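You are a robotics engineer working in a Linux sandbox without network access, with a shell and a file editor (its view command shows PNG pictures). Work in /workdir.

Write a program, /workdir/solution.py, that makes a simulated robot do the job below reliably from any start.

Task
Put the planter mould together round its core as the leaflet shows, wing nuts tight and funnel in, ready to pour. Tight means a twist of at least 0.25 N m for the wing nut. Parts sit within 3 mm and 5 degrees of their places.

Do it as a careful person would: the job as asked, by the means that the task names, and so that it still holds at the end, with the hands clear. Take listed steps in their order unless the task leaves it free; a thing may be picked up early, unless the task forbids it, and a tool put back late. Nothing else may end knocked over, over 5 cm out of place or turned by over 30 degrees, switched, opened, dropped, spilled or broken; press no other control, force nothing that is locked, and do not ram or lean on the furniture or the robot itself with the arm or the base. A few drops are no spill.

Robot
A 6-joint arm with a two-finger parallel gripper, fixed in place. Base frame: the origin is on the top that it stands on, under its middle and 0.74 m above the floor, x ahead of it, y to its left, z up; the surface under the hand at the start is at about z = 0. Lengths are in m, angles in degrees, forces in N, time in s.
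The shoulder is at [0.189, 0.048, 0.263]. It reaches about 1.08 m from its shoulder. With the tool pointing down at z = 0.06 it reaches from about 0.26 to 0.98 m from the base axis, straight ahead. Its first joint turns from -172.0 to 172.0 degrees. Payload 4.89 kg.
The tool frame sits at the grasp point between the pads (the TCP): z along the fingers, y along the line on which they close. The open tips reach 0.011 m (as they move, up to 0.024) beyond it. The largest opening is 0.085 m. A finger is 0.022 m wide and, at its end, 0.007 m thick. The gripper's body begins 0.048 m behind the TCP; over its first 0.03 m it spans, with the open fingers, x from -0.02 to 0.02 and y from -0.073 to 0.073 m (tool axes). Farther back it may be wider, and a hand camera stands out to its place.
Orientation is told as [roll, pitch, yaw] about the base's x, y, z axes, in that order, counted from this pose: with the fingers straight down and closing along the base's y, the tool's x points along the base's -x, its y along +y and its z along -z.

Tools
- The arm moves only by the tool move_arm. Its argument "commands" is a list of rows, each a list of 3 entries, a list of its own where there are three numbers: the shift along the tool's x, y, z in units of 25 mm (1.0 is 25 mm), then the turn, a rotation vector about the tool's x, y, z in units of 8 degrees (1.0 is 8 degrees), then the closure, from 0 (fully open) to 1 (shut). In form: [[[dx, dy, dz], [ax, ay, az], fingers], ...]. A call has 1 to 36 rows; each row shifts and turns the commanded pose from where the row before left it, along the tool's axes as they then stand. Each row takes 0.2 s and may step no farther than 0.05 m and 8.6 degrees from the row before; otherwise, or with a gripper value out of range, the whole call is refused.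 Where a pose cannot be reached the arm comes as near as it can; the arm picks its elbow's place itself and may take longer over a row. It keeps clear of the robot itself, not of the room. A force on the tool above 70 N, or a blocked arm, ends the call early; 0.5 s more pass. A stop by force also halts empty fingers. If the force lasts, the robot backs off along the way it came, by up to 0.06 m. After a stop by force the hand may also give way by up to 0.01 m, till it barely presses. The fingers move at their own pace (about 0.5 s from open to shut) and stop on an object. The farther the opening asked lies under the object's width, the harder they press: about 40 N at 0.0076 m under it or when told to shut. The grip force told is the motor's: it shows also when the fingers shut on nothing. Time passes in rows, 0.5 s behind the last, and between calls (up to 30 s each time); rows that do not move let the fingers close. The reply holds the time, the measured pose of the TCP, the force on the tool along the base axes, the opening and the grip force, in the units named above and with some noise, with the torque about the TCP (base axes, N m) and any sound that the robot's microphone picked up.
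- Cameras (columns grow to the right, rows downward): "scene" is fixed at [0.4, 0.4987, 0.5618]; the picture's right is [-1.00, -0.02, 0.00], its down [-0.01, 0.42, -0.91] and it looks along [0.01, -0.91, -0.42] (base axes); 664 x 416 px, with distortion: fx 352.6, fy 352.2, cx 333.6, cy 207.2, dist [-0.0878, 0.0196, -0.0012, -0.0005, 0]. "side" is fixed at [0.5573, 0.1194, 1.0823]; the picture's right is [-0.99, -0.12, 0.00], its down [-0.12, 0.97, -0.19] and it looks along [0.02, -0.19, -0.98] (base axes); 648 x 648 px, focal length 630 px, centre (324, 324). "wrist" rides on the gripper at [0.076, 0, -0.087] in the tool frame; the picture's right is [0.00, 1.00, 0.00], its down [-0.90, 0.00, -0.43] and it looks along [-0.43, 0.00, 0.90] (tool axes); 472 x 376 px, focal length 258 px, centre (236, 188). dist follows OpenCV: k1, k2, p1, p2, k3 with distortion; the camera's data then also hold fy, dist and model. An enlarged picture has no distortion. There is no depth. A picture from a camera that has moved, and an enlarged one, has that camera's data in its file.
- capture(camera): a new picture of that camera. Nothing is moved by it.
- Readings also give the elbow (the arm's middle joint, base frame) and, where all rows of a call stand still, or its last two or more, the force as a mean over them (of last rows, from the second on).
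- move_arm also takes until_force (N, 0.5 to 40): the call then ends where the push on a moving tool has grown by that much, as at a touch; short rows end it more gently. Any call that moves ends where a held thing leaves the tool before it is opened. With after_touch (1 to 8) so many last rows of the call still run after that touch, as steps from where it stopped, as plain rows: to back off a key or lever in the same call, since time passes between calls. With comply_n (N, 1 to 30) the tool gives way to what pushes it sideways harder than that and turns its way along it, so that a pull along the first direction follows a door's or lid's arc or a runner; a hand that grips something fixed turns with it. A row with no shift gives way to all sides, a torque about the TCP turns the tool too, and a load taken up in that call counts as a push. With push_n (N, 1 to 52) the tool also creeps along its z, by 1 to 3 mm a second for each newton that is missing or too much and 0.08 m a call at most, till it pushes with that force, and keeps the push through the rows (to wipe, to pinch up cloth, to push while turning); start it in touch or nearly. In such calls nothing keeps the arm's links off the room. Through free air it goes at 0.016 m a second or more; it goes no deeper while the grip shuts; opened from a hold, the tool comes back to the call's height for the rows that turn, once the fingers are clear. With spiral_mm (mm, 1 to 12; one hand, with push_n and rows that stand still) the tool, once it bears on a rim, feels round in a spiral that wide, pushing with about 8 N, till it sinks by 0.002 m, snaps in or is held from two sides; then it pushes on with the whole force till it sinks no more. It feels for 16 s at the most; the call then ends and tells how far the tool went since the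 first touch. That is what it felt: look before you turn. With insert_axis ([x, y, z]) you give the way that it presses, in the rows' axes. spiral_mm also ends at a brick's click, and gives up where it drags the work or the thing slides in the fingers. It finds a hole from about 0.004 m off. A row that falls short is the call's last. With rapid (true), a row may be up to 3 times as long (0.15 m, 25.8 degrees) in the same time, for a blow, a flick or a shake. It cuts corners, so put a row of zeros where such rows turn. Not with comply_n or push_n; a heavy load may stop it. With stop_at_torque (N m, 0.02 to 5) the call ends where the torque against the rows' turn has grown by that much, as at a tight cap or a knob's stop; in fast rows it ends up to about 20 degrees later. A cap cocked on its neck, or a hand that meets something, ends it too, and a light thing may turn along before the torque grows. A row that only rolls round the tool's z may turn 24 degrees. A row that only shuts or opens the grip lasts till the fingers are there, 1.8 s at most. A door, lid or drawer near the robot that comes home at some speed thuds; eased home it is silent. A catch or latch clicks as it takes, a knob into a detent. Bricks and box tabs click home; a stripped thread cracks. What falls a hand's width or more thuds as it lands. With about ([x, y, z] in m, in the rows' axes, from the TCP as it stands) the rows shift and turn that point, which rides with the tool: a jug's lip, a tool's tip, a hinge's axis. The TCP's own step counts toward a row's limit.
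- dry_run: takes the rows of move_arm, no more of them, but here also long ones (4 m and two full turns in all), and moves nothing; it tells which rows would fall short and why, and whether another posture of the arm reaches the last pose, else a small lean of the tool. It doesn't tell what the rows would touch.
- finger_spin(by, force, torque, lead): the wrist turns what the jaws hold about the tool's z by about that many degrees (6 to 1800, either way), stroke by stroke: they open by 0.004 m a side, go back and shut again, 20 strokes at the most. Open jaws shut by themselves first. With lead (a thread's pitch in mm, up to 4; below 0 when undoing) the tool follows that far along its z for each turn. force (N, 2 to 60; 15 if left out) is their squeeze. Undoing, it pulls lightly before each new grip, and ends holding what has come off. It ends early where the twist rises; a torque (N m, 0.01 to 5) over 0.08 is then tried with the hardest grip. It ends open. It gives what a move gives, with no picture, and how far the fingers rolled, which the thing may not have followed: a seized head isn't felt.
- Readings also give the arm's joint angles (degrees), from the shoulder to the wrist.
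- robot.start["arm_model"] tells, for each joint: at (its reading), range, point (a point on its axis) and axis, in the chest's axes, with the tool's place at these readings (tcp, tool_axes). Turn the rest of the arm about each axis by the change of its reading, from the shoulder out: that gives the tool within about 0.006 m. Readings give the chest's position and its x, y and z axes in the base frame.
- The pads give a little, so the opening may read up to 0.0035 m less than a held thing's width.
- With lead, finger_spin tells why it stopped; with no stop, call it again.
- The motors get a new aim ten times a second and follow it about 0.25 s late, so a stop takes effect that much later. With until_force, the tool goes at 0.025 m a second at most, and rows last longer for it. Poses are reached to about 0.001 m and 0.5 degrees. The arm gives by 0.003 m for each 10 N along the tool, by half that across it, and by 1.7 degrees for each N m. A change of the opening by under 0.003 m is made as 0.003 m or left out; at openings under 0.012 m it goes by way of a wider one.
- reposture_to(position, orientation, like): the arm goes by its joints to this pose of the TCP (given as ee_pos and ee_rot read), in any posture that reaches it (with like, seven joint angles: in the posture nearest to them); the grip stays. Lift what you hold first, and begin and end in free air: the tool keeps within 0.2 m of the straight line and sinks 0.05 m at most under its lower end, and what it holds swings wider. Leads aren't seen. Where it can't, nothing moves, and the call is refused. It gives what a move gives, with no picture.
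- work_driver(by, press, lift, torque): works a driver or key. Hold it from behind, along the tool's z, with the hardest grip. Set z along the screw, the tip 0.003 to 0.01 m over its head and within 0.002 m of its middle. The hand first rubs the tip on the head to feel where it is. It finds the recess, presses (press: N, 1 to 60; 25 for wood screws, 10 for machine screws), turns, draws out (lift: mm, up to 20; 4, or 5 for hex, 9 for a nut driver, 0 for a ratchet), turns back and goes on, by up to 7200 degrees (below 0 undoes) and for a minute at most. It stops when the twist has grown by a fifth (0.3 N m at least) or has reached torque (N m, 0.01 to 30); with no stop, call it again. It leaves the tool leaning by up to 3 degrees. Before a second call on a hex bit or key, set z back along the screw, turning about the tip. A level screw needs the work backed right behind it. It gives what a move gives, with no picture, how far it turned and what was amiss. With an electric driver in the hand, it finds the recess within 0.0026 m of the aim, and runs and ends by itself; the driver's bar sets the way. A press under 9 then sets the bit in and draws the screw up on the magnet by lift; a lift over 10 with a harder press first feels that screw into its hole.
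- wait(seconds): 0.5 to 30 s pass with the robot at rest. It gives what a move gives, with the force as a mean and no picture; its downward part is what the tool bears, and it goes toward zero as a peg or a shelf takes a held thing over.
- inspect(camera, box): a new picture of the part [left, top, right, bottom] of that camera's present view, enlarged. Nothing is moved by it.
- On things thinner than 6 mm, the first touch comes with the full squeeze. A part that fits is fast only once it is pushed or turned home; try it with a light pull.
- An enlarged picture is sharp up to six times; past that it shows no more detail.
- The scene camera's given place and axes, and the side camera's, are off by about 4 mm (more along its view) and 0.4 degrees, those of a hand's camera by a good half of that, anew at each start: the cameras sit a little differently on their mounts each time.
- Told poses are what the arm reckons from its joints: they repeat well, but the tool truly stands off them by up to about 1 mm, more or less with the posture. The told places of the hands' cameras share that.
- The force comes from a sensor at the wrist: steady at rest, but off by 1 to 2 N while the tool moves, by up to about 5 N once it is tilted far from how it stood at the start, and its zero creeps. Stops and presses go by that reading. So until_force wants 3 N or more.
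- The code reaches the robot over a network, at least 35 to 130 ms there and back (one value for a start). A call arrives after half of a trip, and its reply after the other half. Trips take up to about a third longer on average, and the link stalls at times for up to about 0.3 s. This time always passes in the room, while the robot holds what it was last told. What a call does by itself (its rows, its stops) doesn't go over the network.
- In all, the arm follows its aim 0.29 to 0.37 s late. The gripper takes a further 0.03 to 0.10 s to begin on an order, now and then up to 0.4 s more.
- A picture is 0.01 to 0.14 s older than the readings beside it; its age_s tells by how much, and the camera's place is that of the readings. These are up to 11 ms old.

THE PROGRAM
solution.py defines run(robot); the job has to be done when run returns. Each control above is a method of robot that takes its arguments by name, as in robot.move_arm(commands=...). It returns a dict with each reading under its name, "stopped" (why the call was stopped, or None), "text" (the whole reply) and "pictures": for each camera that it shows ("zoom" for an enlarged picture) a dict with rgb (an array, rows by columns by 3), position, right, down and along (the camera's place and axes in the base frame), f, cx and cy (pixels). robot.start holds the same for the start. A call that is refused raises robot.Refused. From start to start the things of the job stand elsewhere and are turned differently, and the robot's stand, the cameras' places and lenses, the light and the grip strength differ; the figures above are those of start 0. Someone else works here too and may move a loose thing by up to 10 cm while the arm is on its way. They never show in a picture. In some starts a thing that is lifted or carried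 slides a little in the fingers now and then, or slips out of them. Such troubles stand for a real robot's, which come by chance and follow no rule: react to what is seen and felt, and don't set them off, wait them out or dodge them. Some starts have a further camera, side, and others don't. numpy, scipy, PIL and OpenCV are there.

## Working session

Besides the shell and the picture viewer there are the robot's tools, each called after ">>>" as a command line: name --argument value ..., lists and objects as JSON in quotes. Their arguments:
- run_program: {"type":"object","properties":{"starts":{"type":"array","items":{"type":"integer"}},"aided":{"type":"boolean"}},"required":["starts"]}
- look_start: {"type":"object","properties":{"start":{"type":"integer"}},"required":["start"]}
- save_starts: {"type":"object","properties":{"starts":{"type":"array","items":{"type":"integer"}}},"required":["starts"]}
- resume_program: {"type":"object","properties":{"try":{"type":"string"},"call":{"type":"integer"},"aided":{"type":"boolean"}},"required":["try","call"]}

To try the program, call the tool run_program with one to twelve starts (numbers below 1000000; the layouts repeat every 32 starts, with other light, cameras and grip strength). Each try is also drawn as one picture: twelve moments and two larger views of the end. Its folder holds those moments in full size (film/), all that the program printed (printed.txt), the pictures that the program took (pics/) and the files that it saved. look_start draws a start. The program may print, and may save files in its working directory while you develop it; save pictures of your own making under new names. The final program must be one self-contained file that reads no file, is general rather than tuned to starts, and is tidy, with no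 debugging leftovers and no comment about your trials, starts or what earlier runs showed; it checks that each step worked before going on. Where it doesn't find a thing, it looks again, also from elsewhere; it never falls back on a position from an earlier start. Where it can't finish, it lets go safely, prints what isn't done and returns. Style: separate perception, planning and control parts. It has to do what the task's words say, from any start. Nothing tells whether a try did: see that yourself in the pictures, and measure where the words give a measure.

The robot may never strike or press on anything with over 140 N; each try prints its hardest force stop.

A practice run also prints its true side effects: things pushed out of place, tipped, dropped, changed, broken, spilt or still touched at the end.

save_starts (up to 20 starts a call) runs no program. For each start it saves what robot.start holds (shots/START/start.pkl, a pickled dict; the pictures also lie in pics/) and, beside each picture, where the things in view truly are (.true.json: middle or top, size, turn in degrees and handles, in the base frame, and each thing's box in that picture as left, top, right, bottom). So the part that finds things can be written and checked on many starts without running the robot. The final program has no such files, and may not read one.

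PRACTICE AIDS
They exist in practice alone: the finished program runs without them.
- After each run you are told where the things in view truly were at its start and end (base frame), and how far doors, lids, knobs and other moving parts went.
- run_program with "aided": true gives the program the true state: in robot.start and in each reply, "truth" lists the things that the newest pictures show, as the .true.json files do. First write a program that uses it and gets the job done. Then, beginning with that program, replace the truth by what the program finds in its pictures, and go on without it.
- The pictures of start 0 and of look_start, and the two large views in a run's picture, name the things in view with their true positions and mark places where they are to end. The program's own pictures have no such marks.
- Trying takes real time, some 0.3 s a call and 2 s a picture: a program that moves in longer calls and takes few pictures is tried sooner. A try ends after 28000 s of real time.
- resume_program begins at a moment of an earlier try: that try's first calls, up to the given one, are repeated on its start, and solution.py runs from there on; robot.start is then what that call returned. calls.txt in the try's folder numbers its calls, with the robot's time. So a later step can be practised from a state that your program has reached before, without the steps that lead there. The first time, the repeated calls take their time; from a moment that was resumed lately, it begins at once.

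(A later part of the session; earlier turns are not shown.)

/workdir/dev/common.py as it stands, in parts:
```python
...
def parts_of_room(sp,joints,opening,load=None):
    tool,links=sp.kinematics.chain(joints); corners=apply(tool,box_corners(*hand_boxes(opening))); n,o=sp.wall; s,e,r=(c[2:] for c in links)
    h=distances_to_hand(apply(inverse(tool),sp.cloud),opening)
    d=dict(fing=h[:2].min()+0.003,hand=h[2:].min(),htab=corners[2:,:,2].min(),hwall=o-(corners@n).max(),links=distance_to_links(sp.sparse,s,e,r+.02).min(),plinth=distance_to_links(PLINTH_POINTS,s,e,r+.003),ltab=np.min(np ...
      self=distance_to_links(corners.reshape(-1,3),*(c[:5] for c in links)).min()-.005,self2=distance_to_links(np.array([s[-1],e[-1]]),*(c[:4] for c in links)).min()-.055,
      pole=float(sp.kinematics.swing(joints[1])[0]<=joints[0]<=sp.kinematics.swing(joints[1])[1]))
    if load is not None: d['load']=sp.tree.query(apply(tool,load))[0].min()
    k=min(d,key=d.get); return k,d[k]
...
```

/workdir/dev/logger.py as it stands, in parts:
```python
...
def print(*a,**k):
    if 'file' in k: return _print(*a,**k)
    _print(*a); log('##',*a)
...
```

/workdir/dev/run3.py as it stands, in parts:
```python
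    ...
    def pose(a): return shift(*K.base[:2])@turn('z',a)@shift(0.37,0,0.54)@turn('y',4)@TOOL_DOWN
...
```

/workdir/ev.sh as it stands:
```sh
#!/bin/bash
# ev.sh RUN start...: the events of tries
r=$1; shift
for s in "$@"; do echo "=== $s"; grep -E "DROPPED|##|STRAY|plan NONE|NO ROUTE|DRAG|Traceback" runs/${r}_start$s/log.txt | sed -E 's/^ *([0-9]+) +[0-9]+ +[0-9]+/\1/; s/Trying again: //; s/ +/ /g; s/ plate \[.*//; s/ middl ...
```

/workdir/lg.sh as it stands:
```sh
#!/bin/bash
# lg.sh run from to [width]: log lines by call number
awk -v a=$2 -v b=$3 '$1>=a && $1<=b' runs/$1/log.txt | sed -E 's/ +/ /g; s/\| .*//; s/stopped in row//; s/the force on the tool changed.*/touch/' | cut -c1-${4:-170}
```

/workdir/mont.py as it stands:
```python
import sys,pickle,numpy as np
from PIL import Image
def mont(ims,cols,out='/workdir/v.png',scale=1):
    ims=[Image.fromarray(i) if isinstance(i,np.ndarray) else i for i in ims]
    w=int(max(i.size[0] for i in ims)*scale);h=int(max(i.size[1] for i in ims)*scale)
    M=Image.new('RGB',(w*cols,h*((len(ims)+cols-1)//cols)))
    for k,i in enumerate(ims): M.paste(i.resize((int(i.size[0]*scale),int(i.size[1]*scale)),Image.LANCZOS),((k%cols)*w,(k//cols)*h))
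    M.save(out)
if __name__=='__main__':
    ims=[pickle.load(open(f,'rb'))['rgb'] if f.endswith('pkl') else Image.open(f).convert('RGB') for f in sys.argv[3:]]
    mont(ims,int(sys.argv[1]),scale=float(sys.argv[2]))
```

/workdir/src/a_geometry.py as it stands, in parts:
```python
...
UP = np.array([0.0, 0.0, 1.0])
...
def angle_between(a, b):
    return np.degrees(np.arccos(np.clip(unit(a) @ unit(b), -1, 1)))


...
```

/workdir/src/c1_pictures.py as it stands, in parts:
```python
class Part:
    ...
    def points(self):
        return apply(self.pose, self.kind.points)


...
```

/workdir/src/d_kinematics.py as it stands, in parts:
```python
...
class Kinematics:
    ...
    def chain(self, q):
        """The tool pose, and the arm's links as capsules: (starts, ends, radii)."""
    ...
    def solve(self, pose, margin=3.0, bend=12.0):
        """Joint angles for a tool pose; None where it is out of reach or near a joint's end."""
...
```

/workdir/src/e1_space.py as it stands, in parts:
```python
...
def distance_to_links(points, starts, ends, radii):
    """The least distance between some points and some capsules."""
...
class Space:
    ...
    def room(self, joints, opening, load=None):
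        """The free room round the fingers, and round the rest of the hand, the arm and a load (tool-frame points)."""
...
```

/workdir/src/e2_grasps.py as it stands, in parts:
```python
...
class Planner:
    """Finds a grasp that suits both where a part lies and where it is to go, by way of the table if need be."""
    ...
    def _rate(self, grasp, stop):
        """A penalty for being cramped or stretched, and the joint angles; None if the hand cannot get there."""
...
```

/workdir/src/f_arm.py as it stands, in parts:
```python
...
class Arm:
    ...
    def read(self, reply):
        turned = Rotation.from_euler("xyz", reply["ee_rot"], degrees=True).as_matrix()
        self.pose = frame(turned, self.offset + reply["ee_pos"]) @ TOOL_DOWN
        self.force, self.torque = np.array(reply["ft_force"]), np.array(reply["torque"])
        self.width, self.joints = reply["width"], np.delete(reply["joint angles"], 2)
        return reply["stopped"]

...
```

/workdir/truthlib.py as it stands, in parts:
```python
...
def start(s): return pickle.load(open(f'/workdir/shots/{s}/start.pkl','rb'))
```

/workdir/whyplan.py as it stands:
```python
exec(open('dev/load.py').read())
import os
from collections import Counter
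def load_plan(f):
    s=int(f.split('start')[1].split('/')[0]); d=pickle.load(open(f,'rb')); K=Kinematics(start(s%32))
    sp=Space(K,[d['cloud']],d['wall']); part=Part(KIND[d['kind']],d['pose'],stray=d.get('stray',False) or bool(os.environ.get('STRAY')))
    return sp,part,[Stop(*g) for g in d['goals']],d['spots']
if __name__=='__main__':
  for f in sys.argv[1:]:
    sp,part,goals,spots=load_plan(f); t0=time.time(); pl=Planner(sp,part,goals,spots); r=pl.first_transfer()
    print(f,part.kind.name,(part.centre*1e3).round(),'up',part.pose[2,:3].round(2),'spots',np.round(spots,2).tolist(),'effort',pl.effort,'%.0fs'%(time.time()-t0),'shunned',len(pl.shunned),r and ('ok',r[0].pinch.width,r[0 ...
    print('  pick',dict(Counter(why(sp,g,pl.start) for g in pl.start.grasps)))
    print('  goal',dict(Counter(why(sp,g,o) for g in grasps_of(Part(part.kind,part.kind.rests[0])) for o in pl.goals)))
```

>>> run_program --starts '[34,37,51,44,33,60,36,38,57,58,62,63]' --aided true

```text
start 34: the program ran to its end; ended at 1244 s after 724 calls; force stops 0; side effects: none; picture: runs/025_start34/film.png
truly, at the start (base frame, m): clamping plate middle [0.131, -0.567, 0.066], turned -169.0 degrees; foot piece middle [0.214, -0.33, 0.017], turned 105.0 degrees; core middle [0.442, -0.267, 0.03], turned -112.0 degrees; side piece middle [0.462, -0.834, 0.033], turned 164.0 degrees; side piece middle [0.393, -0.763, 0.033], turned -4.0 degrees; side piece middle [0.249, -0.715, 0.033], turned -122.0 degrees; side piece middle [0.038, -0.748, 0.033], turned 155.0 degrees; collar middle [0.343, -0.318, 0.017], turned -84.0 degrees; clamp bar middle [0.392, -0.602, 0.007], turned -96.0 degrees; sprue funnel middle [0.462, -0.12, 0.024], turned -66.0 degrees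; wing nut middle [0.395, -0.444, 0.008], turned -116.0 degrees; wing nut middle [0.326, -0.485, 0.008], turned 144.0 degrees
truly, at the end (base frame, m): clamping plate middle [0.13, -0.567, 0.066], turned -170.0 degrees; foot piece middle [0.13, -0.567, 0.034], turned 100.0 degrees; core middle [0.13, -0.567, 0.069], turned -161.0 degrees; side piece middle [0.157, -0.585, 0.058], turned -80.0 degrees; side piece middle [0.111, -0.593, 0.058], turned -170.0 degrees; side piece middle [0.148, -0.54, 0.058], turned 9.0 degrees; side piece middle [0.103, -0.547, 0.058], turned 101.0 degrees; collar middle [0.129, -0.566, 0.09], turned -76.0 degrees; clamp bar middle [0.13, -0.566, 0.115], turned -170.0 degrees; sprue funnel middle [0.13, -0.567, 0.132], turned -11.0 degrees; wing nut middle [0.209, -0.552, 0.133], turned 5.0 degrees; wing nut middle [0.052, -0.581, 0.133], turned 98.0 degrees
The mould is assembled, the wing nuts are tight and the funnel is in.

start 37: the program did not end by itself; ended at 506 s after 270 calls; force stops 0; side effects: none; picture: runs/025_start37/film.png
truly, at the start (base frame, m): clamping plate middle [0.265, -0.504, 0.066], turned -92.0 degrees; foot piece middle [0.183, -0.264, 0.017], turned -85.0 degrees; core middle [0.25, -0.043, 0.03], turned -71.0 degrees; side piece middle [0.295, -0.706, 0.033], turned 121.0 degrees; side piece middle [0.209, -0.824, 0.033], turned -109.0 degrees; side piece middle [0.126, -0.609, 0.033], turned 152.0 degrees; side piece middle [0.135, -0.769, 0.033], turned 94.0 degrees; collar middle [0.36, -0.287, 0.017], turned 131.0 degrees; clamp bar middle [0.385, -0.5, 0.007], turned -90.0 degrees; sprue funnel middle [0.441, -0.071, 0.024], turned -17.0 degrees; wing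 nut middle [0.121, -0.387, 0.008], turned -167.0 degrees; wing nut middle [0.418, -0.637, 0.008], turned -118.0 degrees
truly, at the end (base frame, m): clamping plate middle [0.265, -0.504, 0.066], turned -92.0 degrees; foot piece middle [0.266, -0.505, 0.034], turned -2.0 degrees; core middle [0.222, -0.441, 0.038], turned -144.0 degrees; side piece middle [0.295, -0.706, 0.033], turned 121.0 degrees; side piece middle [0.209, -0.824, 0.033], turned -109.0 degrees; side piece middle [0.126, -0.609, 0.033], turned 152.0 degrees; side piece middle [0.135, -0.769, 0.033], turned 94.0 degrees; collar middle [0.36, -0.287, 0.017], turned 131.0 degrees; clamp bar middle [0.385, -0.5, 0.007], turned -90.0 degrees; sprue funnel middle [0.441, -0.071, 0.024], turned -17.0 degrees; wing nut middle [0.121, -0.387, 0.008], turned -167.0 degrees; wing nut middle [0.418, -0.637, 0.008], turned -118.0 degrees; plaster planter middle [0.6, -0.92, 0.026], turned -90.0 degrees; plaster planter middle [0.6, -1.01, 0.026], turned -75.0 degrees; leaflet middle [0.58, -0.467, 0.133], turned -92.0 degrees

start 51: the program ran to its end; ended at 1476 s after 856 calls; force stops 0; side effects: none; picture: runs/025_start51/film.png
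truly, at the start (base frame, m): clamping plate middle [0.151, -0.382, 0.066], turned -52.0 degrees; foot piece middle [0.235, -0.18, 0.017], turned -90.0 degrees; core middle [0.286, -0.064, 0.03], turned 86.0 degrees; side piece middle [0.299, -0.661, 0.033], turned -55.0 degrees; side piece middle [0.329, -0.555, 0.033], turned 25.0 degrees; side piece middle [0.425, -0.581, 0.033], turned 141.0 degrees; side piece middle [0.508, -0.648, 0.033], turned 121.0 degrees; collar middle [0.382, -0.221, 0.017], turned -75.0 degrees; clamp bar middle [0.331, -0.403, 0.007], turned -86.0 degrees; sprue funnel middle [0.51, -0.078, 0.024], turned 50.0 degrees; wing nut middle [0.35, -0.755, 0.008], turned 57.0 degrees; wing nut middle [0.412, -0.475, 0.008], turned 34.0 degrees
truly, at the end (base frame, m): clamping plate middle [0.152, -0.381, 0.066], turned -53.0 degrees; foot piece middle [0.151, -0.382, 0.034], turned -143.0 degrees; core middle [0.151, -0.382, 0.069], turned 37.0 degrees; side piece middle [0.146, -0.415, 0.058], turned -142.0 degrees; side piece middle [0.118, -0.377, 0.058], turned 127.0 degrees; side piece middle [0.184, -0.386, 0.058], turned -53.0 degrees; side piece middle [0.156, -0.35, 0.058], turned 37.0 degrees; collar middle [0.151, -0.382, 0.09], turned 20.0 degrees; clamp bar middle [0.152, -0.382, 0.115], turned -53.0 degrees; sprue funnel middle [0.212, -0.208, 0.024], turned -48.0 degrees; wing nut middle [0.104, -0.317, 0.133], turned -143.0 degrees; wing nut middle [0.2, -0.445, 0.133], turned 173.0 degrees
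Stopped: too many attempts failed. Not in place: funnel.

start 44: the program ran to its end; ended at 1409 s after 830 calls; force stops 0; side effects: none; picture: runs/025_start44/film.png
truly, at the start (base frame, m): clamping plate middle [0.119, -0.576, 0.066], turned 105.0 degrees; foot piece middle [0.151, -0.361, 0.017], turned -88.0 degrees; core middle [0.166, -0.142, 0.03], turned 128.0 degrees; side piece middle [0.157, -0.768, 0.033], turned 13.0 degrees; side piece middle [0.28, -0.779, 0.033], turned 128.0 degrees; side piece middle [0.399, -0.84, 0.033], turned 132.0 degrees; side piece middle [0.057, -0.787, 0.033], turned -96.0 degrees; collar middle [0.283, -0.316, 0.017], turned -97.0 degrees; clamp bar middle [0.308, -0.549, 0.007], turned -100.0 degrees; sprue funnel middle [0.384, -0.136, 0.024], turned -31.0 degrees; wing nut middle [0.268, -0.701, 0.008], turned -102.0 degrees; wing nut middle [0.115, -0.854, 0.008], turned 170.0 degrees; leaflet middle [0.529, -0.551, 0.133], turned -86.0 degrees; funnel rest middle [0.31, -0.215, 0.012], turned -90.0 degrees
truly, at the end (base frame, m): clamping plate middle [0.119, -0.576, 0.066], turned 105.0 degrees; foot piece middle [0.118, -0.575, 0.034], turned -75.0 degrees; core middle [0.118, -0.576, 0.069], turned 34.0 degrees; side piece middle [0.09, -0.559, 0.058], turned 105.0 degrees; side piece middle [0.147, -0.592, 0.058], turned -75.0 degrees; side piece middle [0.136, -0.547, 0.058], turned 15.0 degrees; side piece middle [0.101, -0.603, 0.058], turned -165.0 degrees; collar middle [0.119, -0.576, 0.09], turned -96.0 degrees; clamp bar middle [0.119, -0.576, 0.115], turned -75.0 degrees; sprue funnel middle [0.12, -0.575, 0.132], turned -97.0 degrees; wing nut middle [0.14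, -0.653, 0.133], turned 73.0 degrees; wing nut middle [0.098, -0.499, 0.133], turned 42.0 degrees; leaflet middle [0.529, -0.551, 0.133], turned -86.0 degrees
The mould is assembled, the wing nuts are tight and the funnel is in.

start 33: the program ran to its end; ended at 1160 s after 719 calls; force stops 0; side effects: none; picture: runs/025_start33/film.png
truly, at the start (base frame, m): clamping plate middle [0.476, -0.236, 0.066], turned -120.0 degrees; foot piece middle [0.309, -0.039, 0.017], turned -30.0 degrees; core middle [0.328, 0.212, 0.03], turned -27.0 degrees; side piece middle [0.524, -0.454, 0.033], turned 57.0 degrees; side piece middle [0.873, -0.441, 0.033], turned -158.0 degrees; side piece middle [0.619, -0.402, 0.033], turned 165.0 degrees; side piece middle [0.847, -0.224, 0.033], turned -11.0 degrees; collar middle [0.478, 0.052, 0.017], turned -65.0 degrees; clamp bar middle [0.72, -0.237, 0.007], turned 141.0 degrees; sprue funnel middle [0.437, 0.247, 0.024], turned 99.0 degrees; wing nut middle [0.711, -0.342, 0.008], turned 169.0 degrees; wing nut middle [0.748, -0.459, 0.008], turned 102.0 degrees; funnel rest middle [0.371, 0.138, 0.012], turned -45.0 degrees; leaflet middle [0.728, 0.086, 0.133], turned -46.0 degrees
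truly, at the end (base frame, m): clamping plate middle [0.477, -0.239, 0.066], turned -117.0 degrees; foot piece middle [0.477, -0.24, 0.034], turned -117.0 degrees; core middle [0.477, -0.24, 0.069], turned -89.0 degrees; side piece middle [0.468, -0.208, 0.058], turned 63.0 degrees; side piece middle [0.509, -0.231, 0.058], turned -27.0 degrees; side piece middle [0.446, -0.25, 0.058], turned 152.0 degrees; side piece middle [0.487, -0.271, 0.058], turned -117.0 degrees; collar middle [0.479, -0.24, 0.09], turned -94.0 degrees; clamp bar middle [0.478, -0.239, 0.115], turned 63.0 degrees; sprue funnel middle [0.478, -0.238, 0.132], turned -101.0 degrees; wing nut middle [0.514, -0.168, 0.133], turned -94.0 degrees; wing nut middle [0.441, -0.31, 0.133], turned -77.0 degrees
The mould is assembled, the wing nuts are tight and the funnel is in.

start 60: the program ran to its end; ended at 1011 s after 618 calls; force stops 0; side effects: none; picture: runs/025_start60/film.png
truly, at the start (base frame, m): clamping plate middle [0.526, 0.149, 0.066], turned 94.0 degrees; foot piece middle [0.354, 0.181, 0.017], turned 20.0 degrees; core middle [0.159, 0.183, 0.03], turned -70.0 degrees; side piece middle [0.905, 0.332, 0.033], turned 54.0 degrees; side piece middle [0.697, 0.136, 0.033], turned 82.0 degrees; side piece middle [0.941, 0.173, 0.033], turned -175.0 degrees; side piece middle [0.799, 0.178, 0.033], turned 36.0 degrees; collar middle [0.356, 0.363, 0.017], turned 170.0 degrees; clamp bar middle [0.558, 0.374, 0.007], turned 10.0 degrees; sprue funnel middle [0.122, 0.399, 0.024], turned 82.0 degrees; wing nut middle [0.791, 0.274, 0.008], turned -173.0 degrees; wing nut middle [0.769, 0.1, 0.008], turned -1.0 degrees
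truly, at the end (base frame, m): clamping plate middle [0.525, 0.149, 0.066], turned 94.0 degrees; foot piece middle [0.525, 0.149, 0.034], turned 4.0 degrees; core middle [0.525, 0.15, 0.069], turned -67.0 degrees; side piece middle [0.546, 0.174, 0.058], turned 4.0 degrees; side piece middle [0.5, 0.171, 0.058], turned 95.0 degrees; side piece middle [0.549, 0.128, 0.058], turned -86.0 degrees; side piece middle [0.504, 0.124, 0.058], turned -177.0 degrees; collar middle [0.524, 0.149, 0.09], turned 164.0 degrees; clamp bar middle [0.525, 0.149, 0.115], turned -86.0 degrees; sprue funnel middle [0.526, 0.149, 0.132], turned 10.0 degrees; wing nut middle [0.53, 0.069, 0.133], turned 122.0 degrees; wing nut middle [0.52, 0.229, 0.133], turned -90.0 degrees
The mould is assembled, the wing nuts are tight and the funnel is in.

start 36: the program ran to its end; ended at 1141 s after 709 calls; force stops 0; side effects: none; picture: runs/025_start36/film.png
truly, at the start (base frame, m): clamping plate middle [0.173, -0.533, 0.066], turned -12.0 degrees; foot piece middle [0.168, -0.322, 0.017], turned -91.0 degrees; core middle [0.168, -0.21, 0.03], turned 82.0 degrees; side piece middle [0.077, -0.864, 0.033], turned -103.0 degrees; side piece middle [0.246, -0.801, 0.033], turned 126.0 degrees; side piece middle [0.358, -0.702, 0.033], turned 45.0 degrees; side piece middle [0.431, -0.86, 0.033], turned 136.0 degrees; collar middle [0.352, -0.35, 0.017], turned -126.0 degrees; clamp bar middle [0.407, -0.553, 0.007], turned -88.0 degrees; sprue funnel middle [0.527, -0.199, 0.024], turned -30.0 degrees; wing nut middle [0.428, -0.777, 0.008], turned -51.0 degrees; wing nut middle [0.026, -0.698, 0.008], turned 129.0 degrees; funnel rest middle [0.36, -0.215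, 0.012], turned -90.0 degrees; leaflet middle [0.583, -0.527, 0.133], turned -90.0 degrees
truly, at the end (base frame, m): clamping plate middle [0.176, -0.535, 0.066], turned -10.0 degrees; foot piece middle [0.175, -0.535, 0.034], turned -100.0 degrees; core middle [0.176, -0.535, 0.069], turned 102.0 degrees; side piece middle [0.203, -0.517, 0.058], turned -10.0 degrees; side piece middle [0.194, -0.562, 0.058], turned -101.0 degrees; side piece middle [0.148, -0.553, 0.058], turned 170.0 degrees; side piece middle [0.157, -0.508, 0.058], turned 80.0 degrees; collar middle [0.176, -0.535, 0.09], turned 179.0 degrees; clamp bar middle [0.176, -0.535, 0.115], turned 170.0 degrees; sprue funnel middle [0.527, -0.199, 0.024], turned -30.0 degrees; wing nut middle [0.026, -0.549, 0.012], turned -96.0 degrees; wing nut middle [0.255, -0.549, 0.133], turned 136.0 degrees
Stopped: too many attempts failed. Not in place: wing nut, funnel.

start 38: the program ran to its end; ended at 1116 s after 715 calls; force stops 0; side effects: none; picture: runs/025_start38/film.png
truly, at the start (base frame, m): clamping plate middle [0.203, -0.567, 0.066], turned -91.0 degrees; foot piece middle [0.159, -0.286, 0.017], turned -51.0 degrees; core middle [0.373, -0.281, 0.03], turned 175.0 degrees; side piece middle [0.509, -0.731, 0.033], turned 19.0 degrees; side piece middle [-0.014, -0.814, 0.033], turned -6.0 degrees; side piece middle [0.224, -0.789, 0.033], turned -108.0 degrees; side piece middle [0.131, -0.84, 0.033], turned -50.0 degrees; collar middle [0.359, -0.375, 0.017], turned 98.0 degrees; clamp bar middle [0.379, -0.821, 0.007], turned -104.0 degrees; sprue funnel middle [0.314, -0.127, 0.017], turned 128.0 degrees; wing nut middle [0.129, -0.765, 0.008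], turned 113.0 degrees; wing nut middle [0.048, -0.642, 0.008], turned -164.0 degrees
truly, at the end (base frame, m): clamping plate middle [0.203, -0.567, 0.066], turned -91.0 degrees; foot piece middle [0.203, -0.568, 0.034], turned -91.0 degrees; core middle [0.203, -0.568, 0.069], turned 143.0 degrees; side piece middle [0.227, -0.545, 0.058], turned 0.0 degrees; side piece middle [0.226, -0.591, 0.058], turned -90.0 degrees; side piece middle [0.18, -0.545, 0.058], turned 89.0 degrees; side piece middle [0.18, -0.591, 0.058], turned 179.0 degrees; collar middle [0.203, -0.568, 0.09], turned 179.0 degrees; clamp bar middle [0.203, -0.568, 0.115], turned -91.0 degrees; sprue funnel middle [0.203, -0.569, 0.132], turned -65.0 degrees; wing nut middle [0.202, -0.647, 0.133], turned 100.0 degrees; wing nut middle [0.204, -0.487, 0.133], turned 144.0 degrees; leaflet middle [0.543, -0.419, 0.133], turned -91.0 degrees
The mould is assembled, the wing nuts are tight and the funnel is in.

start 57: the program ran to its end; ended at 1253 s after 736 calls; force stops 0; side effects: none; picture: runs/025_start57/film.png
truly, at the start (base frame, m): clamping plate middle [0.193, -0.545, 0.066], turned -92.0 degrees; foot piece middle [0.168, -0.316, 0.017], turned -89.0 degrees; core middle [0.216, -0.217, 0.03], turned -54.0 degrees; side piece middle [0.034, -0.597, 0.033], turned 101.0 degrees; side piece middle [0.385, -0.855, 0.033], turned 32.0 degrees; side piece middle [0.226, -0.806, 0.033], turned -156.0 degrees; side piece middle [0.33, -0.67, 0.033], turned 53.0 degrees; collar middle [0.332, -0.337, 0.017], turned -72.0 degrees; clamp bar middle [0.356, -0.517, 0.007], turned -73.0 degrees; sprue funnel middle [0.436, -0.184, 0.017], turned 50.0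 degrees; wing nut middle [0.113, -0.771, 0.008], turned 109.0 degrees; wing nut middle [0.301, -0.858, 0.008], turned -151.0 degrees; funnel rest middle [0.369, -0.221, 0.012], turned -78.0 degrees; leaflet middle [0.519, -0.552, 0.133], turned -90.0 degrees
truly, at the end (base frame, m): clamping plate middle [0.193, -0.545, 0.066], turned -92.0 degrees; foot piece middle [0.192, -0.546, 0.034], turned -92.0 degrees; core middle [0.192, -0.546, 0.069], turned -133.0 degrees; side piece middle [0.17, -0.522, 0.058], turned 89.0 degrees; side piece middle [0.216, -0.523, 0.058], turned -1.0 degrees; side piece middle [0.214, -0.57, 0.058], turned -92.0 degrees; side piece middle [0.168, -0.569, 0.058], turned 178.0 degrees; collar middle [0.192, -0.546, 0.09], turned -87.0 degrees; clamp bar middle [0.192, -0.545, 0.115], turned -92.0 degrees; sprue funnel middle [0.192, -0.545, 0.132], turned 89.0 degrees; wing nut middle [0.19, -0.625, 0.133], turned 102.0 degrees; wing nut middle [0.195, -0.465, 0.133], turned -124.0 degrees; leaflet middle [0.519, -0.552, 0.133], turned -90.0 degrees
The mould is assembled, the wing nuts are tight and the funnel is in.

start 58: the program ran to its end; ended at 1138 s after 672 calls; force stops 0; side effects: pm foot was dropped, not set down; pm side3 was dropped, not set down; pm side0 was dropped, not set down; picture: runs/025_start58/film.png
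truly, at the start (base frame, m): clamping plate middle [0.178, -0.528, 0.066], turned 15.0 degrees; foot piece middle [0.061, -0.321, 0.017], turned -112.0 degrees; core middle [0.204, -0.2, 0.03], turned -26.0 degrees; side piece middle [0.245, -0.777, 0.033], turned -74.0 degrees; side piece middle [0.409, -0.8, 0.033], turned 104.0 degrees; side piece middle [-0.002, -0.8, 0.033], turned -82.0 degrees; side piece middle [0.161, -0.716, 0.033], turned -160.0 degrees; collar middle [0.223, -0.325, 0.017], turned -113.0 degrees; clamp bar middle [0.365, -0.524, 0.007], turned -100.0 degrees; sprue funnel middle [0.436, -0.25, 0.024], turned 13.0 degrees; wing nut middle [0.383, -0.881, 0.008], turned 96.0 degrees; wing nut middle [0.156, -0.929, 0.008], turned -21.0 degrees; leaflet middle [0.525, -0.536, 0.133], turned -89.0 degrees; funnel rest middle [0.31, -0.215, 0.012], turned -90.0 degrees
truly, at the end (base frame, m): clamping plate middle [0.174, -0.531, 0.066], turned 17.0 degrees; foot piece middle [0.174, -0.532, 0.034], turned -73.0 degrees; core middle [0.175, -0.532, 0.069], turned 35.0 degrees; side piece middle [0.203, -0.549, 0.058], turned -73.0 degrees; side piece middle [0.19, -0.504, 0.058], turned 17.0 degrees; side piece middle [0.146, -0.517, 0.058], turned 107.0 degrees; side piece middle [0.158, -0.561, 0.058], turned -164.0 degrees; collar middle [0.175, -0.533, 0.09], turned -141.0 degrees; clamp bar middle [0.174, -0.532, 0.115], turned -163.0 degrees; sprue funnel middle [0.175, -0.532, 0.132], turned -44.0 degrees; wing nut middle [0.251, -0.507, 0.133], turned 155.0 degrees; wing nut middle [0.098, -0.555, 0.133], turned 59.0 degrees; funnel rest middle [0.31, -0.215, 0.012], turned -90.0 degrees; leaflet middle [0.525, -0.536, 0.133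], turned -89.0 degrees
The mould is assembled, the wing nuts are tight and the funnel is in.

start 62: the program ran to its end; ended at 1211 s after 730 calls; force stops 0; side effects: none; picture: runs/025_start62/film.png
truly, at the start (base frame, m): clamping plate middle [0.182, -0.535, 0.066], turned 11.0 degrees; foot piece middle [0.241, -0.26, 0.017], turned -98.0 degrees; core middle [0.429, -0.174, 0.03], turned 94.0 degrees; side piece middle [0.085, -0.764, 0.033], turned 119.0 degrees; side piece middle [0.398, -0.871, 0.033], turned 31.0 degrees; side piece middle [0.271, -0.849, 0.033], turned 2.0 degrees; side piece middle [0.315, -0.747, 0.033], turned -46.0 degrees; collar middle [0.367, -0.28, 0.017], turned -83.0 degrees; clamp bar middle [0.383, -0.57, 0.007], turned -94.0 degrees; sprue funnel middle [0.106, -0.36, 0.024], turned -87.0 degrees; wing nut middle [0.514, -0.709, 0.008], turned 41.0 degrees; wing nut middle [0.223, -0.732, 0.008], turned 39.0 degrees
truly, at the end (base frame, m): clamping plate middle [0.181, -0.535, 0.066], turned 11.0 degrees; foot piece middle [0.181, -0.535, 0.034], turned -79.0 degrees; core middle [0.181, -0.536, 0.069], turned 76.0 degrees; side piece middle [0.2, -0.508, 0.058], turned 11.0 degrees; side piece middle [0.208, -0.553, 0.058], turned -79.0 degrees; side piece middle [0.163, -0.562, 0.058], turned -169.0 degrees; side piece middle [0.154, -0.517, 0.058], turned 101.0 degrees; collar middle [0.182, -0.536, 0.09], turned -73.0 degrees; clamp bar middle [0.182, -0.536, 0.115], turned -169.0 degrees; sprue funnel middle [0.106, -0.36, 0.024], turned -87.0 degrees; wing nut middle [0.514, -0.709, 0.008], turned 40.0 degrees; wing nut middle [0.103, -0.551, 0.133], turned 110.0 degrees
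Stopped: too many attempts failed. Not in place: wing nut, funnel.

start 63: the program ran to its end; ended at 1155 s after 737 calls; force stops 0; side effects: none; picture: runs/025_start63/film.png
truly, at the start (base frame, m): clamping plate middle [0.54, -0.085, 0.066], turned 77.0 degrees; foot piece middle [0.757, -0.164, 0.017], turned 174.0 degrees; core middle [0.951, -0.279, 0.03], turned -6.0 degrees; side piece middle [0.314, -0.432, 0.033], turned 133.0 degrees; side piece middle [0.238, -0.395, 0.033], turned 96.0 degrees; side piece middle [0.336, -0.301, 0.033], turned -5.0 degrees; side piece middle [0.324, -0.212, 0.033], turned -10.0 degrees; collar middle [0.769, -0.333, 0.017], turned -179.0 degrees; clamp bar middle [0.604, -0.284, 0.007], turned 162.0 degrees; sprue funnel middle [0.943, -0.127, 0.024], turned 41.0 degrees; wing nut middle [0.4, -0.35, 0.008], turned -53.0 degrees; wing nut middle [0.243, -0.144, 0.008], turned 23.0 degrees; leaflet middle [0.618, -0.537, 0.133], turned 178.0 degrees; plaster planter middle [0.13, -0.55, 0.026], turned 180.0 degrees
truly, at the end (base frame, m): clamping plate middle [0.539, -0.085, 0.066], turned 77.0 degrees; foot piece middle [0.54, -0.085, 0.034], turned 167.0 degrees; core middle [0.54, -0.085, 0.069], turned 24.0 degrees; side piece middle [0.558, -0.114, 0.058], turned -103.0 degrees; side piece middle [0.568, -0.068, 0.058], turned -13.0 degrees; side piece middle [0.512, -0.103, 0.058], turned 166.0 degrees; side piece middle [0.523, -0.058, 0.058], turned 77.0 degrees; collar middle [0.541, -0.086, 0.09], turned 169.0 degrees; clamp bar middle [0.54, -0.086, 0.115], turned -103.0 degrees; sprue funnel middle [0.54, -0.086, 0.132], turned 27.0 degrees; wing nut middle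 [0.558, -0.007, 0.133], turned -91.0 degrees; wing nut middle [0.521, -0.163, 0.133], turned 106.0 degrees
The mould is assembled, the wing nuts are tight and the funnel is in.
```

```bash
cd /workdir
N=30 bash ev.sh 025 37 51 36 62; tail -3 runs/025_start37/log.txt | cut -c1-200; tail -3 runs/025_start37/calls.txt; cat runs/025_start37/printed.txt | tail -5
```

```text
=== 37
85 DROPPED core way [((222, -441, 38), 109)]
95 ## the core does not sit in its place.
109 STRAY o039 4 0.90 core@222,-440,38 y51 r0 tilt 109
111 plan NONE 17
111 DRAG core@222,-440,38 y51 r0 [-68. 18. 0.]
129 STRAY o044 4 0.90 core@221,-440,37 y-56 r1 tilt 109
131 plan NONE 151
131 DRAG core@221,-440,37 y-56 r1 [-68. 18. 0.]
149 STRAY o049 4 0.30 core@237,-449,31 y135 r1 tilt 145
157 STRAY o053 4 0.91 core@222,-440,38 y46 r0 tilt 109
159 plan NONE 20
159 DRAG core@222,-440,38 y46 r0 [-68. 18. 0.]
179 STRAY o058 4 0.29 core@237,-448,31 y112 r1 tilt 144
187 STRAY o062 4 0.20 core@232,-453,30 y-43 r1 tilt 156
201 STRAY o068 4 0.00 core@120,-389,25 y-126 r0 tilt 20
209 STRAY o072 4 0.00 core@-8,-460,-27 y75 r0 tilt 11
232 STRAY o079 4 0.28 core@236,-450,31 y132 r1 tilt 150
240 STRAY o083 4 0.00 core@187,-332,-31 y101 r0 tilt 1
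248 STRAY o087 4 0.00 core@126,-387,-3 y-58 r0 tilt 17
=== 51
107 DROPPED core low [((150, -382, 69), 0)]
151 DROPPED side piece high [((146, -415, 58), 0), ((118, -377, 58), 0), ((425, -581, 33), 0), ((508, -648, 33), 0)]
222 DROPPED collar high [((287, -287, 24), 171)]
231 ## the collar does not sit in its place.
245 STRAY o089 4 0.98 coll@287,-289,24 y33 r0 tilt 9
427 DROPPED wing nut high [((193, -275, 12), 0), ((200, -446, 133), 0)]
440 ## the wing nut is not on its stud.
448 plan NONE 171
450 plan NONE 67
450 DRAG wing@193,-276,12 y73 r0 [ 68. -18. 0.]
464 plan NONE 171
466 plan NONE 67
466 DRAG wing@193,-276,12 y73 r0 [ 68. -18. 0.]
482 plan NONE 171
484 plan NONE 63
484 DRAG wing@195,-275,11 y73 r0 [ 68. -18. 0.]
501 plan NONE 67
501 DRAG wing@197,-272,12 y70 r0 [ 68. -18. 0.]
524 ## the hand met something on its way to the wing nut.
533 ## the hand met something on its way to the wing nut.
546 ## the hand met something on its way to the wing nut.
675 DROPPED funnel way [((284, -242, 24), 180)]
683 plan NONE 85
685 plan NONE 85
685 DRAG funn@284,-243,25 y0 r2 [70. 0. 0.]
702 plan NONE 85
705 DRAG funn@281,-239,25 y0 r2 [ 49. -49. 0.]
719 plan NONE 101
721 plan NONE 101
721 DRAG funn@215,-211,25 y0 r2 [ 68. -18. 0.]
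=== 36
102 DROPPED core low [((174, -532, 69), 0)]
121 DROPPED side piece way [((77, -864, 33), 0), ((246, -801, 33), 0), ((150, -689, 33), 0), ((431, -860, 33), 0)]
139 DROPPED side piece high [((77, -864, 33), 0), ((246, -801, 33), 0), ((105, -582, 35), 86), ((431, -860, 33), 0)]
148 ## the side piece does not sit in its place.
159 STRAY o057 4 0.92 side@106,-581,33 y-106 r1 tilt 86
490 plan NONE 267
492 plan NONE 0
492 DRAG wing@429,-776,8 y-50 r2 [-61. 35. 0.]
507 plan NONE 298
510 plan NONE 0
510 DRAG wing@378,-745,7 y-51 r3 [-70. 0. 0.]
523 plan NONE 303
525 plan NONE 0
525 DRAG wing@313,-744,7 y-50 r3 [61. 35. 0.]
548 ## the fingers did not close on the wing nut as planned.
567 ## the fingers did not close on the wing nut as planned.
584 ## the fingers did not close on the wing nut as planned.
587 plan NONE 233
590 DRAG wing@400,-719,7 y45 r3 [-68. -18. 0.]
603 plan NONE 232
605 DRAG wing@400,-719,8 y45 r3 [-68. -18. 0.]
652 ## the wing nut is not on its stud.
666 STRAY o175 4 0.70 wing@41,-564,10 y88 r0 tilt 0
666 plan NONE 108
666 DRAG wing@41,-564,10 y88 r0 [-61. -35. 0.]
679 plan NONE 324
681 plan NONE 120
681 DRAG wing@41,-564,11 y88 r0 [-68. 18. 0.]
693 plan NONE 324
695 plan NONE 120
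=== 62
128 DROPPED side piece low [((169, -445, 22), 90), ((398, -871, 33), 0), ((271, -849, 33), 0), ((315, -747, 33), 0)]
137 ## the side piece does not sit in its place.
155 STRAY o059 4 0.90 side@168,-445,22 y107 r1 tilt 90
211 DROPPED side piece high [((208, -399, 13), 90), ((398, -871, 33), 0), ((271, -849, 33), 0), ((315, -747, 33), 0)]
221 ## the side piece does not sit in its place.
237 ## the hand met something on its way to the side piece.
269 ## the side piece is not where it was seen.
568 plan NONE 166
570 plan NONE 0
570 DRAG wing@514,-710,8 y41 r3 [-68. -18. 0.]
584 plan NONE 166
586 plan NONE 0
586 DRAG wing@514,-710,8 y41 r3 [-68. -18. 0.]
600 plan NONE 166
602 plan NONE 0
602 DRAG wing@514,-709,8 y41 r3 [-68. -18. 0.]
617 DRAG wing@513,-710,8 y41 r3 [-68. -18. 0.]
635 DRAG wing@513,-710,8 y40 r3 [-68. -18. 0.]
658 DRAG wing@513,-710,8 y41 r3 [-68. -18. 0.]
674 DRAG wing@513,-710,8 y40 r3 [-68. -18. 0.]
692 DRAG wing@513,-710,8 y40 r3 [-68. -18. 0.]
708 plan NONE 168
712 plan NONE 162
712 DRAG wing@513,-709,8 y42 r1 [-68. -18. 0.]
729 ## Stopped: too many attempts failed. Not in place: wing nut, funnel.
 265   497  137  see [ 603. -919.   19.] 0.2355105618091294 True tilt 35
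 267   502  137  see [ 602. -925.   22.] 0.2355105618091294 True tilt 35
 269   506  137  see [ 602. -925.   22.] 0.2355105618091294 True tilt 35
268 501.8 s inspect
269 506.0 s move_arm
270 506.1 s inspect
```

```bash
cd /workdir && dmesg 2>/dev/null | tail -3; cat /sys/fs/cgroup/memory.events 2>/dev/null; cat /sys/fs/cgroup/memory.peak /sys/fs/cgroup/memory.max 2>/dev/null; free -m | head -2; bash lg.sh 025_start37 111 118 170 | grep " mv"; bash lg.sh 025_start62 570 578 170 | grep " mv";  bash lg.sh 025_start51 450 457 170 | grep " mv"; bash lg.sh 025_start51 685 692 170 | grep " mv"; python3 whyplan.py $(ls runs/025_start62/plan*.pkl | head -1) $(ls runs/025_start36/plan*.pkl | tail -2| head -1) $(ls runs/025_start51/plan*.pkl | head -1)
```

```text
               total        used        free      shared  buff/cache   available
Mem:            3984         389        2876          13         976        3595
 112 167 39 mv 1 z222.5 off [ 0. -0.8 -0.2 -0.1 -0.1 0. ] F [1.3 0.4 0.2] Tz 0.00 w0.0 q6 -91 
 113 168 39 mv 3 z130.0 off [-0.2 -0.6 -0.5 -0.1 0. -0.1] F [0.5 0.9 1.5] Tz 0.01 w0.0 q6 -86 
 114 173 39 mv 21 {'until_force': 4} z84.7 off [ 0.2 -1.1 0.2 -0.2 -0.1 -0.1] F [0.4 1.8 2.1] Tz 0.00 w0.0 q6 -86 STOP  18: touch
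 115 174 39 mv 1 z84.7 off [ 0.4 -1. 1. -0.2 -0.1 -0.1] F [0.4 2.5 4.3] Tz 0.02 w0.0 q6 -86 
 116 177 39 mv 14 {'until_force': 12} z83.4 off [ 0.1 -0.9 -0.3 -0.2 -0.1 -0.1] F [0.4 0.4 0.4] Tz 0.01 w0.0 q6 -95 
 571 931 107 mv 1 z182.7 off [ 0. -0.4 -0.1 0.2 0.2 -0.1] F [ 0.6 -1.5 0.7] Tz 0.00 w0.0 q6 -85 
 574 940 107 mv 21 {'until_force': 4} z38.4 off [-0.6 -1. -0.1 -0.1 0.2 -0.3] F [0.5 0.1 1.6] Tz 0.02 w0.0 q6 -133 STOP  20: touch
 575 941 107 mv 1 z38.4 off [-0.6 -1. 0.7 -0.1 0.2 -0.3] F [0.5 0.6 3.3] Tz 0.03 w0.0 q6 -133 
 576 944 107 mv 14 {'until_force': 12} z37.5 off [ 0. -0.5 -0.2 -0.1 0.2 -0.3] F [1.4 0.6 1. ] Tz 0.04 w0.0 q6 -137 
 451 729 80 mv 1 z197.0 off [-0.5 -0.2 0.3 0.2 0. -0.2] F [-1.3 -0.7 0.4] Tz -0.02 w0.0 q6 -99 
 453 736 80 mv 21 {'until_force': 4} z45.7 off [-0.5 0.1 0.1 0.3 -0.1 -0.2] F [-0.4 -2. 1.6] Tz -0.08 w0.0 q6 -105 STOP  21: touch
 454 737 80 mv 1 z45.5 off [-0.6 0.2 0.7 0.2 0. -0.2] F [-0.5 -1.7 2.8] Tz -0.05 w0.0 q6 -105 
 455 741 80 mv 14 {'until_force': 12} z44.6 off [-1.3 0.5 -0.2 0.3 0.1 -0.2] F [-1.6 -1.2 0.1] Tz -0.03 w0.0 q6 -94 
 686 1145 128 mv 1 z209.1 off [-0. 0.6 -0.8 0. 0.2 0. ] F [-1. -0.1 0.1] Tz 0.00 w0.0 q6 -38 
 688 1152 128 mv 21 {'until_force': 4} z71.9 off [-0.4 1. 0.1 0. 0.1 0. ] F [-1.4 -0.8 0.6] Tz -0.01 w0.0 q6 -70 STOP  20: touch
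 689 1154 128 mv 1 z72.2 off [-0.4 0.1 1.2 0. 0.1 0. ] F [-1.7 0.1 5.5] Tz 0.02 w0.0 q6 -70 
 690 1155 128 mv 15 {'until_force': 12} z72.5 off [-1. 0.4 1.5 0. 0.1 0. ] F [-1. 0.6 0.7] Tz -0.02 w0.0 q6 -70 STOP  1: touch
runs/025_start62/plan160.pkl wing nut [ 514. -710.    8.] up [ 0.25  0.96 -0.11] spots [[-0.06, -0.7], [0.5, -0.06], [0.34, -0.38]] effort 0 0s shunned 0 None
  pick {'table': 76, 'ik0': 138, 'links0': 63, 'hand0': 64, 'hand1': 4, 'ok': 13, 'ik3': 4, 'ik2': 4}
  goal {'ok': 7548, 'pole3': 258, 'pole1': 42, 'hand0': 96, 'ik0': 654, 'self0': 72, 'pole2': 96, 'ik3': 12, 'self2': 6}
runs/025_start36/plan186.pkl wing nut [  28. -551.   11.] up [0. 0. 1.] spots [[-0.06, -0.7], [0.06, -0.74], [0.34, -0.38]] effort 120 0s shunned 0 None
  pick {'table': 54, 'pole0': 109, 'pole1': 6, 'hand0': 11, 'pole3': 5, 'links0': 167, 'ok': 14}
  goal {'ik0': 582, 'ik2': 12, 'ok': 5376, 'hand0': 108, 'links0': 6, 'pole3': 108, 'pole0': 2340, 'self0': 66, 'self2': 18, 'pole2': 96, 'self3': 12, 'pole1': 48, 'ik3': 12}
runs/025_start51/plan130.pkl wing nut [ 193. -276.   12.] up [0. 0. 1.] spots [[0.34, -0.26], [-0.02, -0.7], [0.34, -0.58]] effort 67 0s shunned 0 None
  pick {'table': 54, 'ik0': 135, 'hand0': 81, 'fing0': 58, 'links0': 38}
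  goal {'ik0': 2502, 'hand0': 102, 'ok': 3084, 'pole0': 2964, 'self0': 90, 'ik1': 12, 'self2': 6, 'self3': 12, 'ik2': 6, 'ik3': 6}
```

```bash
cd /workdir && cat > t.py <<'E'
import sys; sys.argv=sys.argv[:1]
exec(open('whyplan.py').read().split("if __name__")[0])
for f in ['runs/025_start62/plan160.pkl','runs/025_start36/plan186.pkl']:
    sp,part,goals,spots=load_plan(f); part.stray=False; pl=Planner(sp,part,goals,spots); out=[]
    for g in pl.start.grasps:
        if why(sp,g,pl.start)=='ok':
            tool=part.pose@g.tool; q=sp.kinematics.solve(tool,6)
            out.append((round(angle_between(tool[:3,2],-UP)),round(g.slant),np.round(np.array([sp.room(q,g.pinch.opening),sp.room(q,g.pinch.width)]).ravel()*1e3,1).tolist(),pl._rate(g,pl.start) is not None,sum(pl._rate(g,o) is not None for o in goals)))
    print(f,part.points[:,2].min()); print(*out,sep='\n')
E
python3 t.py | head -50
```

```text
runs/025_start62/plan160.pkl -0.00042578960179784874

runs/025_start36/plan186.pkl -0.0002377414259850403
```

```bash
cd /workdir && cat >> t.py <<'E'
    print(len(pl.start.grasps),dict(Counter(why(sp,g,pl.start) for g in pl.start.grasps)))
    print([ (round(angle_between((part.pose@g.tool)[:3,2],-UP)),why(sp,g,pl.start)) for g in pl.start.grasps if why(sp,g,pl.start) not in ('table','ik0','pole0')][::6])
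E
python3 t.py | cut -c1-900; grep -n "plan" runs/022_start30/log.txt runs/020_start4/log.txt | grep "width 42" | cut -c1-150; python3 mont.py 2 1 $(ls runs/025_start62/o159*.jpg runs/025_start36/o185*.jpg)
```

```text
runs/025_start62/plan160.pkl -0.00042578960179784874

366 {'table': 42, 'links0': 164, 'hand0': 12, 'ik0': 148}
[(60, 'links0'), (48, 'links0'), (42, 'links0'), (36, 'links0'), (30, 'links0'), (24, 'links0'), (18, 'links0'), (12, 'links0'), (6, 'links0'), (0, 'links0'), (6, 'links0'), (12, 'hand0'), (44, 'links0'), (32, 'links0'), (20, 'links0'), (8, 'links0'), (4, 'links0'), (16, 'hand0'), (50, 'links0'), (42, 'links0'), (36, 'links0'), (30, 'links0'), (24, 'links0'), (18, 'links0'), (12, 'links0'), (6, 'links0'), (0, 'links0'), (6, 'links0'), (12, 'links0'), (18, 'links0')]
runs/025_start36/plan186.pkl -0.0002377414259850403

366 {'table': 42, 'pole0': 123, 'pole1': 6, 'hand0': 15, 'pole3': 3, 'links0': 177}
[(12, 'pole1'), (6, 'hand0'), (0, 'links0'), (6, 'links0'), (12, 'links0'), (18, 'links0'), (24, 'links0'), (30, 'links0'), (36, 'links0'), (42, 'links0'), (48, 'links0'), (60, 'links0'), (8, 'hand0'), (2, 'links0'), (4, 'links0'), (10, 'links0'), (16, 'links0'), (22, 'links0'), (28, 'links0'), (34, 'links0'), (40, 'links0'), (46, 'links0'), (58, 'links0'), (8, 'pole3'), (2, 'links0'), (4, 'links0'), (10, 'links0'), (16, 'links0'), (22, 'links0'), (28, 'links0'), (34, 'links0'), (40, 'links0'), (46, 'links0'), (56, 'links0')]
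runs/020_start4/log.txt:260: 279   418   54  plan width 42 slant 75 tilt 22>75 final effort 106
runs/020_start4/log.txt:267: 285   432   56  plan width 42 slant 73 tilt 24>73 final effort 102
runs/020_start4/log.txt:364: 398   631   60  plan width 42 slant 89 tilt 8>89 final effort 24
runs/020_start4/log.txt:377: 409   647   63  plan width 42 slant 69 tilt 28>69 final effort 21
runs/020_start4/log.txt:388: 419   664   65  plan width 42 slant 72 tilt 24>72 final effort 57
runs/020_start4/log.txt:402: 429   688   76  plan width 42 slant 89 tilt 8>89 final effort 63
runs/020_start4/log.txt:413: 439   715   77  plan width 42 slant 0 tilt 0>0 final effort 11
```

View /workdir/v.png

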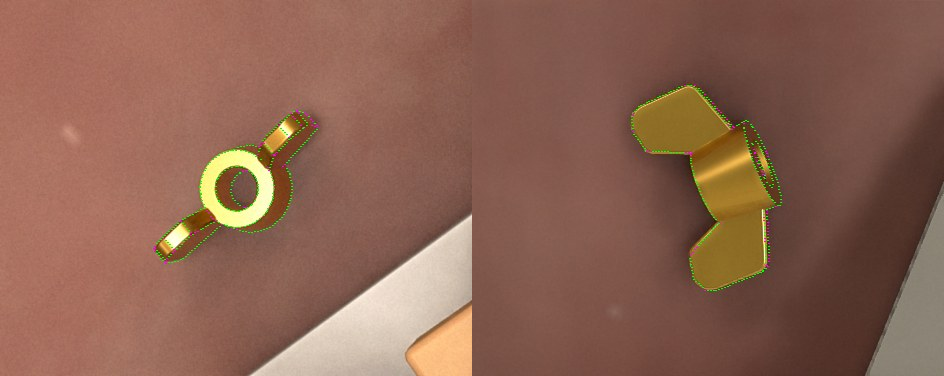

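```bash
cd /workdir && sed -i "s/sp=Space(K,\[d\['cloud'\]\],d\['wall'\])/sp=Space(K,[d['cloud'][len(PLINTH_POINTS)+len(PLINTH_EDGES):]],d['wall'])/" whyplan.py && cat > t.py <<'E'
import sys; sys.argv=sys.argv[:1]
exec(open('whyplan.py').read().split("if __name__")[0])
for f in ['runs/025_start62/plan160.pkl','runs/025_start36/plan186.pkl','runs/025_start51/plan130.pkl']:
    sp,part,goals,spots=load_plan(f); part.stray=False; pl=Planner(sp,part,goals,spots); out=[]
    print(f,dict(Counter(why(sp,g,pl.start) for g in pl.start.grasps)))
    for g in pl.start.grasps:
        tool=part.pose@g.tool; q=sp.kinematics.solve(tool,6)
        if q is None or why(sp,g,pl.start)=='table': continue
        k,v=parts_of_room(sp,q,g.pinch.opening); L=sp.kinematics.chain(q)[1]; s,e,r=(c[2:] for c in L)
        D=np.array([[distance_to_links(p[None],s[i:i+1],e[i:i+1],r[i:i+1]) for i in range(len(r))] for p in sp.sparse[np.argsort(np.linalg.norm(sp.sparse-(tool[:3,3]+[0,0,.1]),axis=1))[:400:4]]]) if k=='links' else None
        out.append((round(v*1e3,1),k,'tilt',round(angle_between(tool[:3,2],-UP)),'slant',round(g.slant),why(sp,g,pl.start),'link',None if D is None else int(D.min(0).argmin()+2),'q',q.round()[:3].tolist()))
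    for o in sorted(out,key=lambda o:-o[0])[:40:6]: print('  ',*o)
E
python3 t.py | cut -c1-300
```

```text
runs/025_start62/plan160.pkl {'table': 42, 'links0': 164, 'hand0': 12, 'ik0': 148}
   3.0 hand tilt 16 slant 81 hand0 link None q [-66.0, 80.0, 18.0]
   0.0 hand tilt 12 slant 84 hand0 link None q [-65.0, 74.0, 31.0]
   0.0 links tilt 8 slant 88 links0 link 7 q [-66.0, 70.0, 39.0]
   -1.8 links tilt 10 slant 86 links0 link 7 q [-65.0, 71.0, 36.0]
   -4.2 links tilt 8 slant 88 links0 link 7 q [-65.0, 70.0, 40.0]
   -6.5 links tilt 4 slant 92 links0 link 7 q [-66.0, 67.0, 45.0]
   -9.0 links tilt 4 slant 92 links0 link 7 q [-66.0, 67.0, 46.0]
runs/025_start36/plan186.pkl {'table': 42, 'pole0': 123, 'pole1': 6, 'hand0': 15, 'pole3': 3, 'links0': 177}
   10.7 hand tilt 12 slant 12 pole1 link None q [-113.0, 35.0, 115.0]
   4.2 hand tilt 8 slant 8 pole3 link None q [-111.0, 35.0, 116.0]
   1.7 hand tilt 6 slant 6 hand0 link None q [-110.0, 35.0, 116.0]
   1.0 hand tilt 8 slant 8 hand0 link None q [-111.0, 35.0, 116.0]
   0.0 pole tilt 60 slant 60 pole0 link None q [-128.0, 47.0, 103.0]
   0.0 pole tilt 48 slant 48 pole0 link None q [-126.0, 42.0, 108.0]
   0.0 pole tilt 42 slant 42 pole0 link None q [-124.0, 40.0, 110.0]
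runs/025_start51/plan130.pkl {'table': 42, 'ik0': 153, 'hand0': 129, 'fing0': 42}
   3.0 fing tilt 32 slant 32 fing0 link None q [-69.0, 26.0, 138.0]
   3.0 fing tilt 38 slant 38 fing0 link None q [-67.0, 29.0, 134.0]
   3.0 fing tilt 44 slant 44 fing0 link None q [-65.0, 31.0, 131.0]
   3.0 fing tilt 36 slant 36 fing0 link None q [-68.0, 28.0, 136.0]
   3.0 fing tilt 42 slant 42 fing0 link None q [-65.0, 30.0, 132.0]
   3.0 fing tilt 34 slant 34 fing0 link None q [-68.0, 27.0, 137.0]
   3.0 fing tilt 40 slant 40 fing0 link None q [-66.0, 29.0, 133.0]
```

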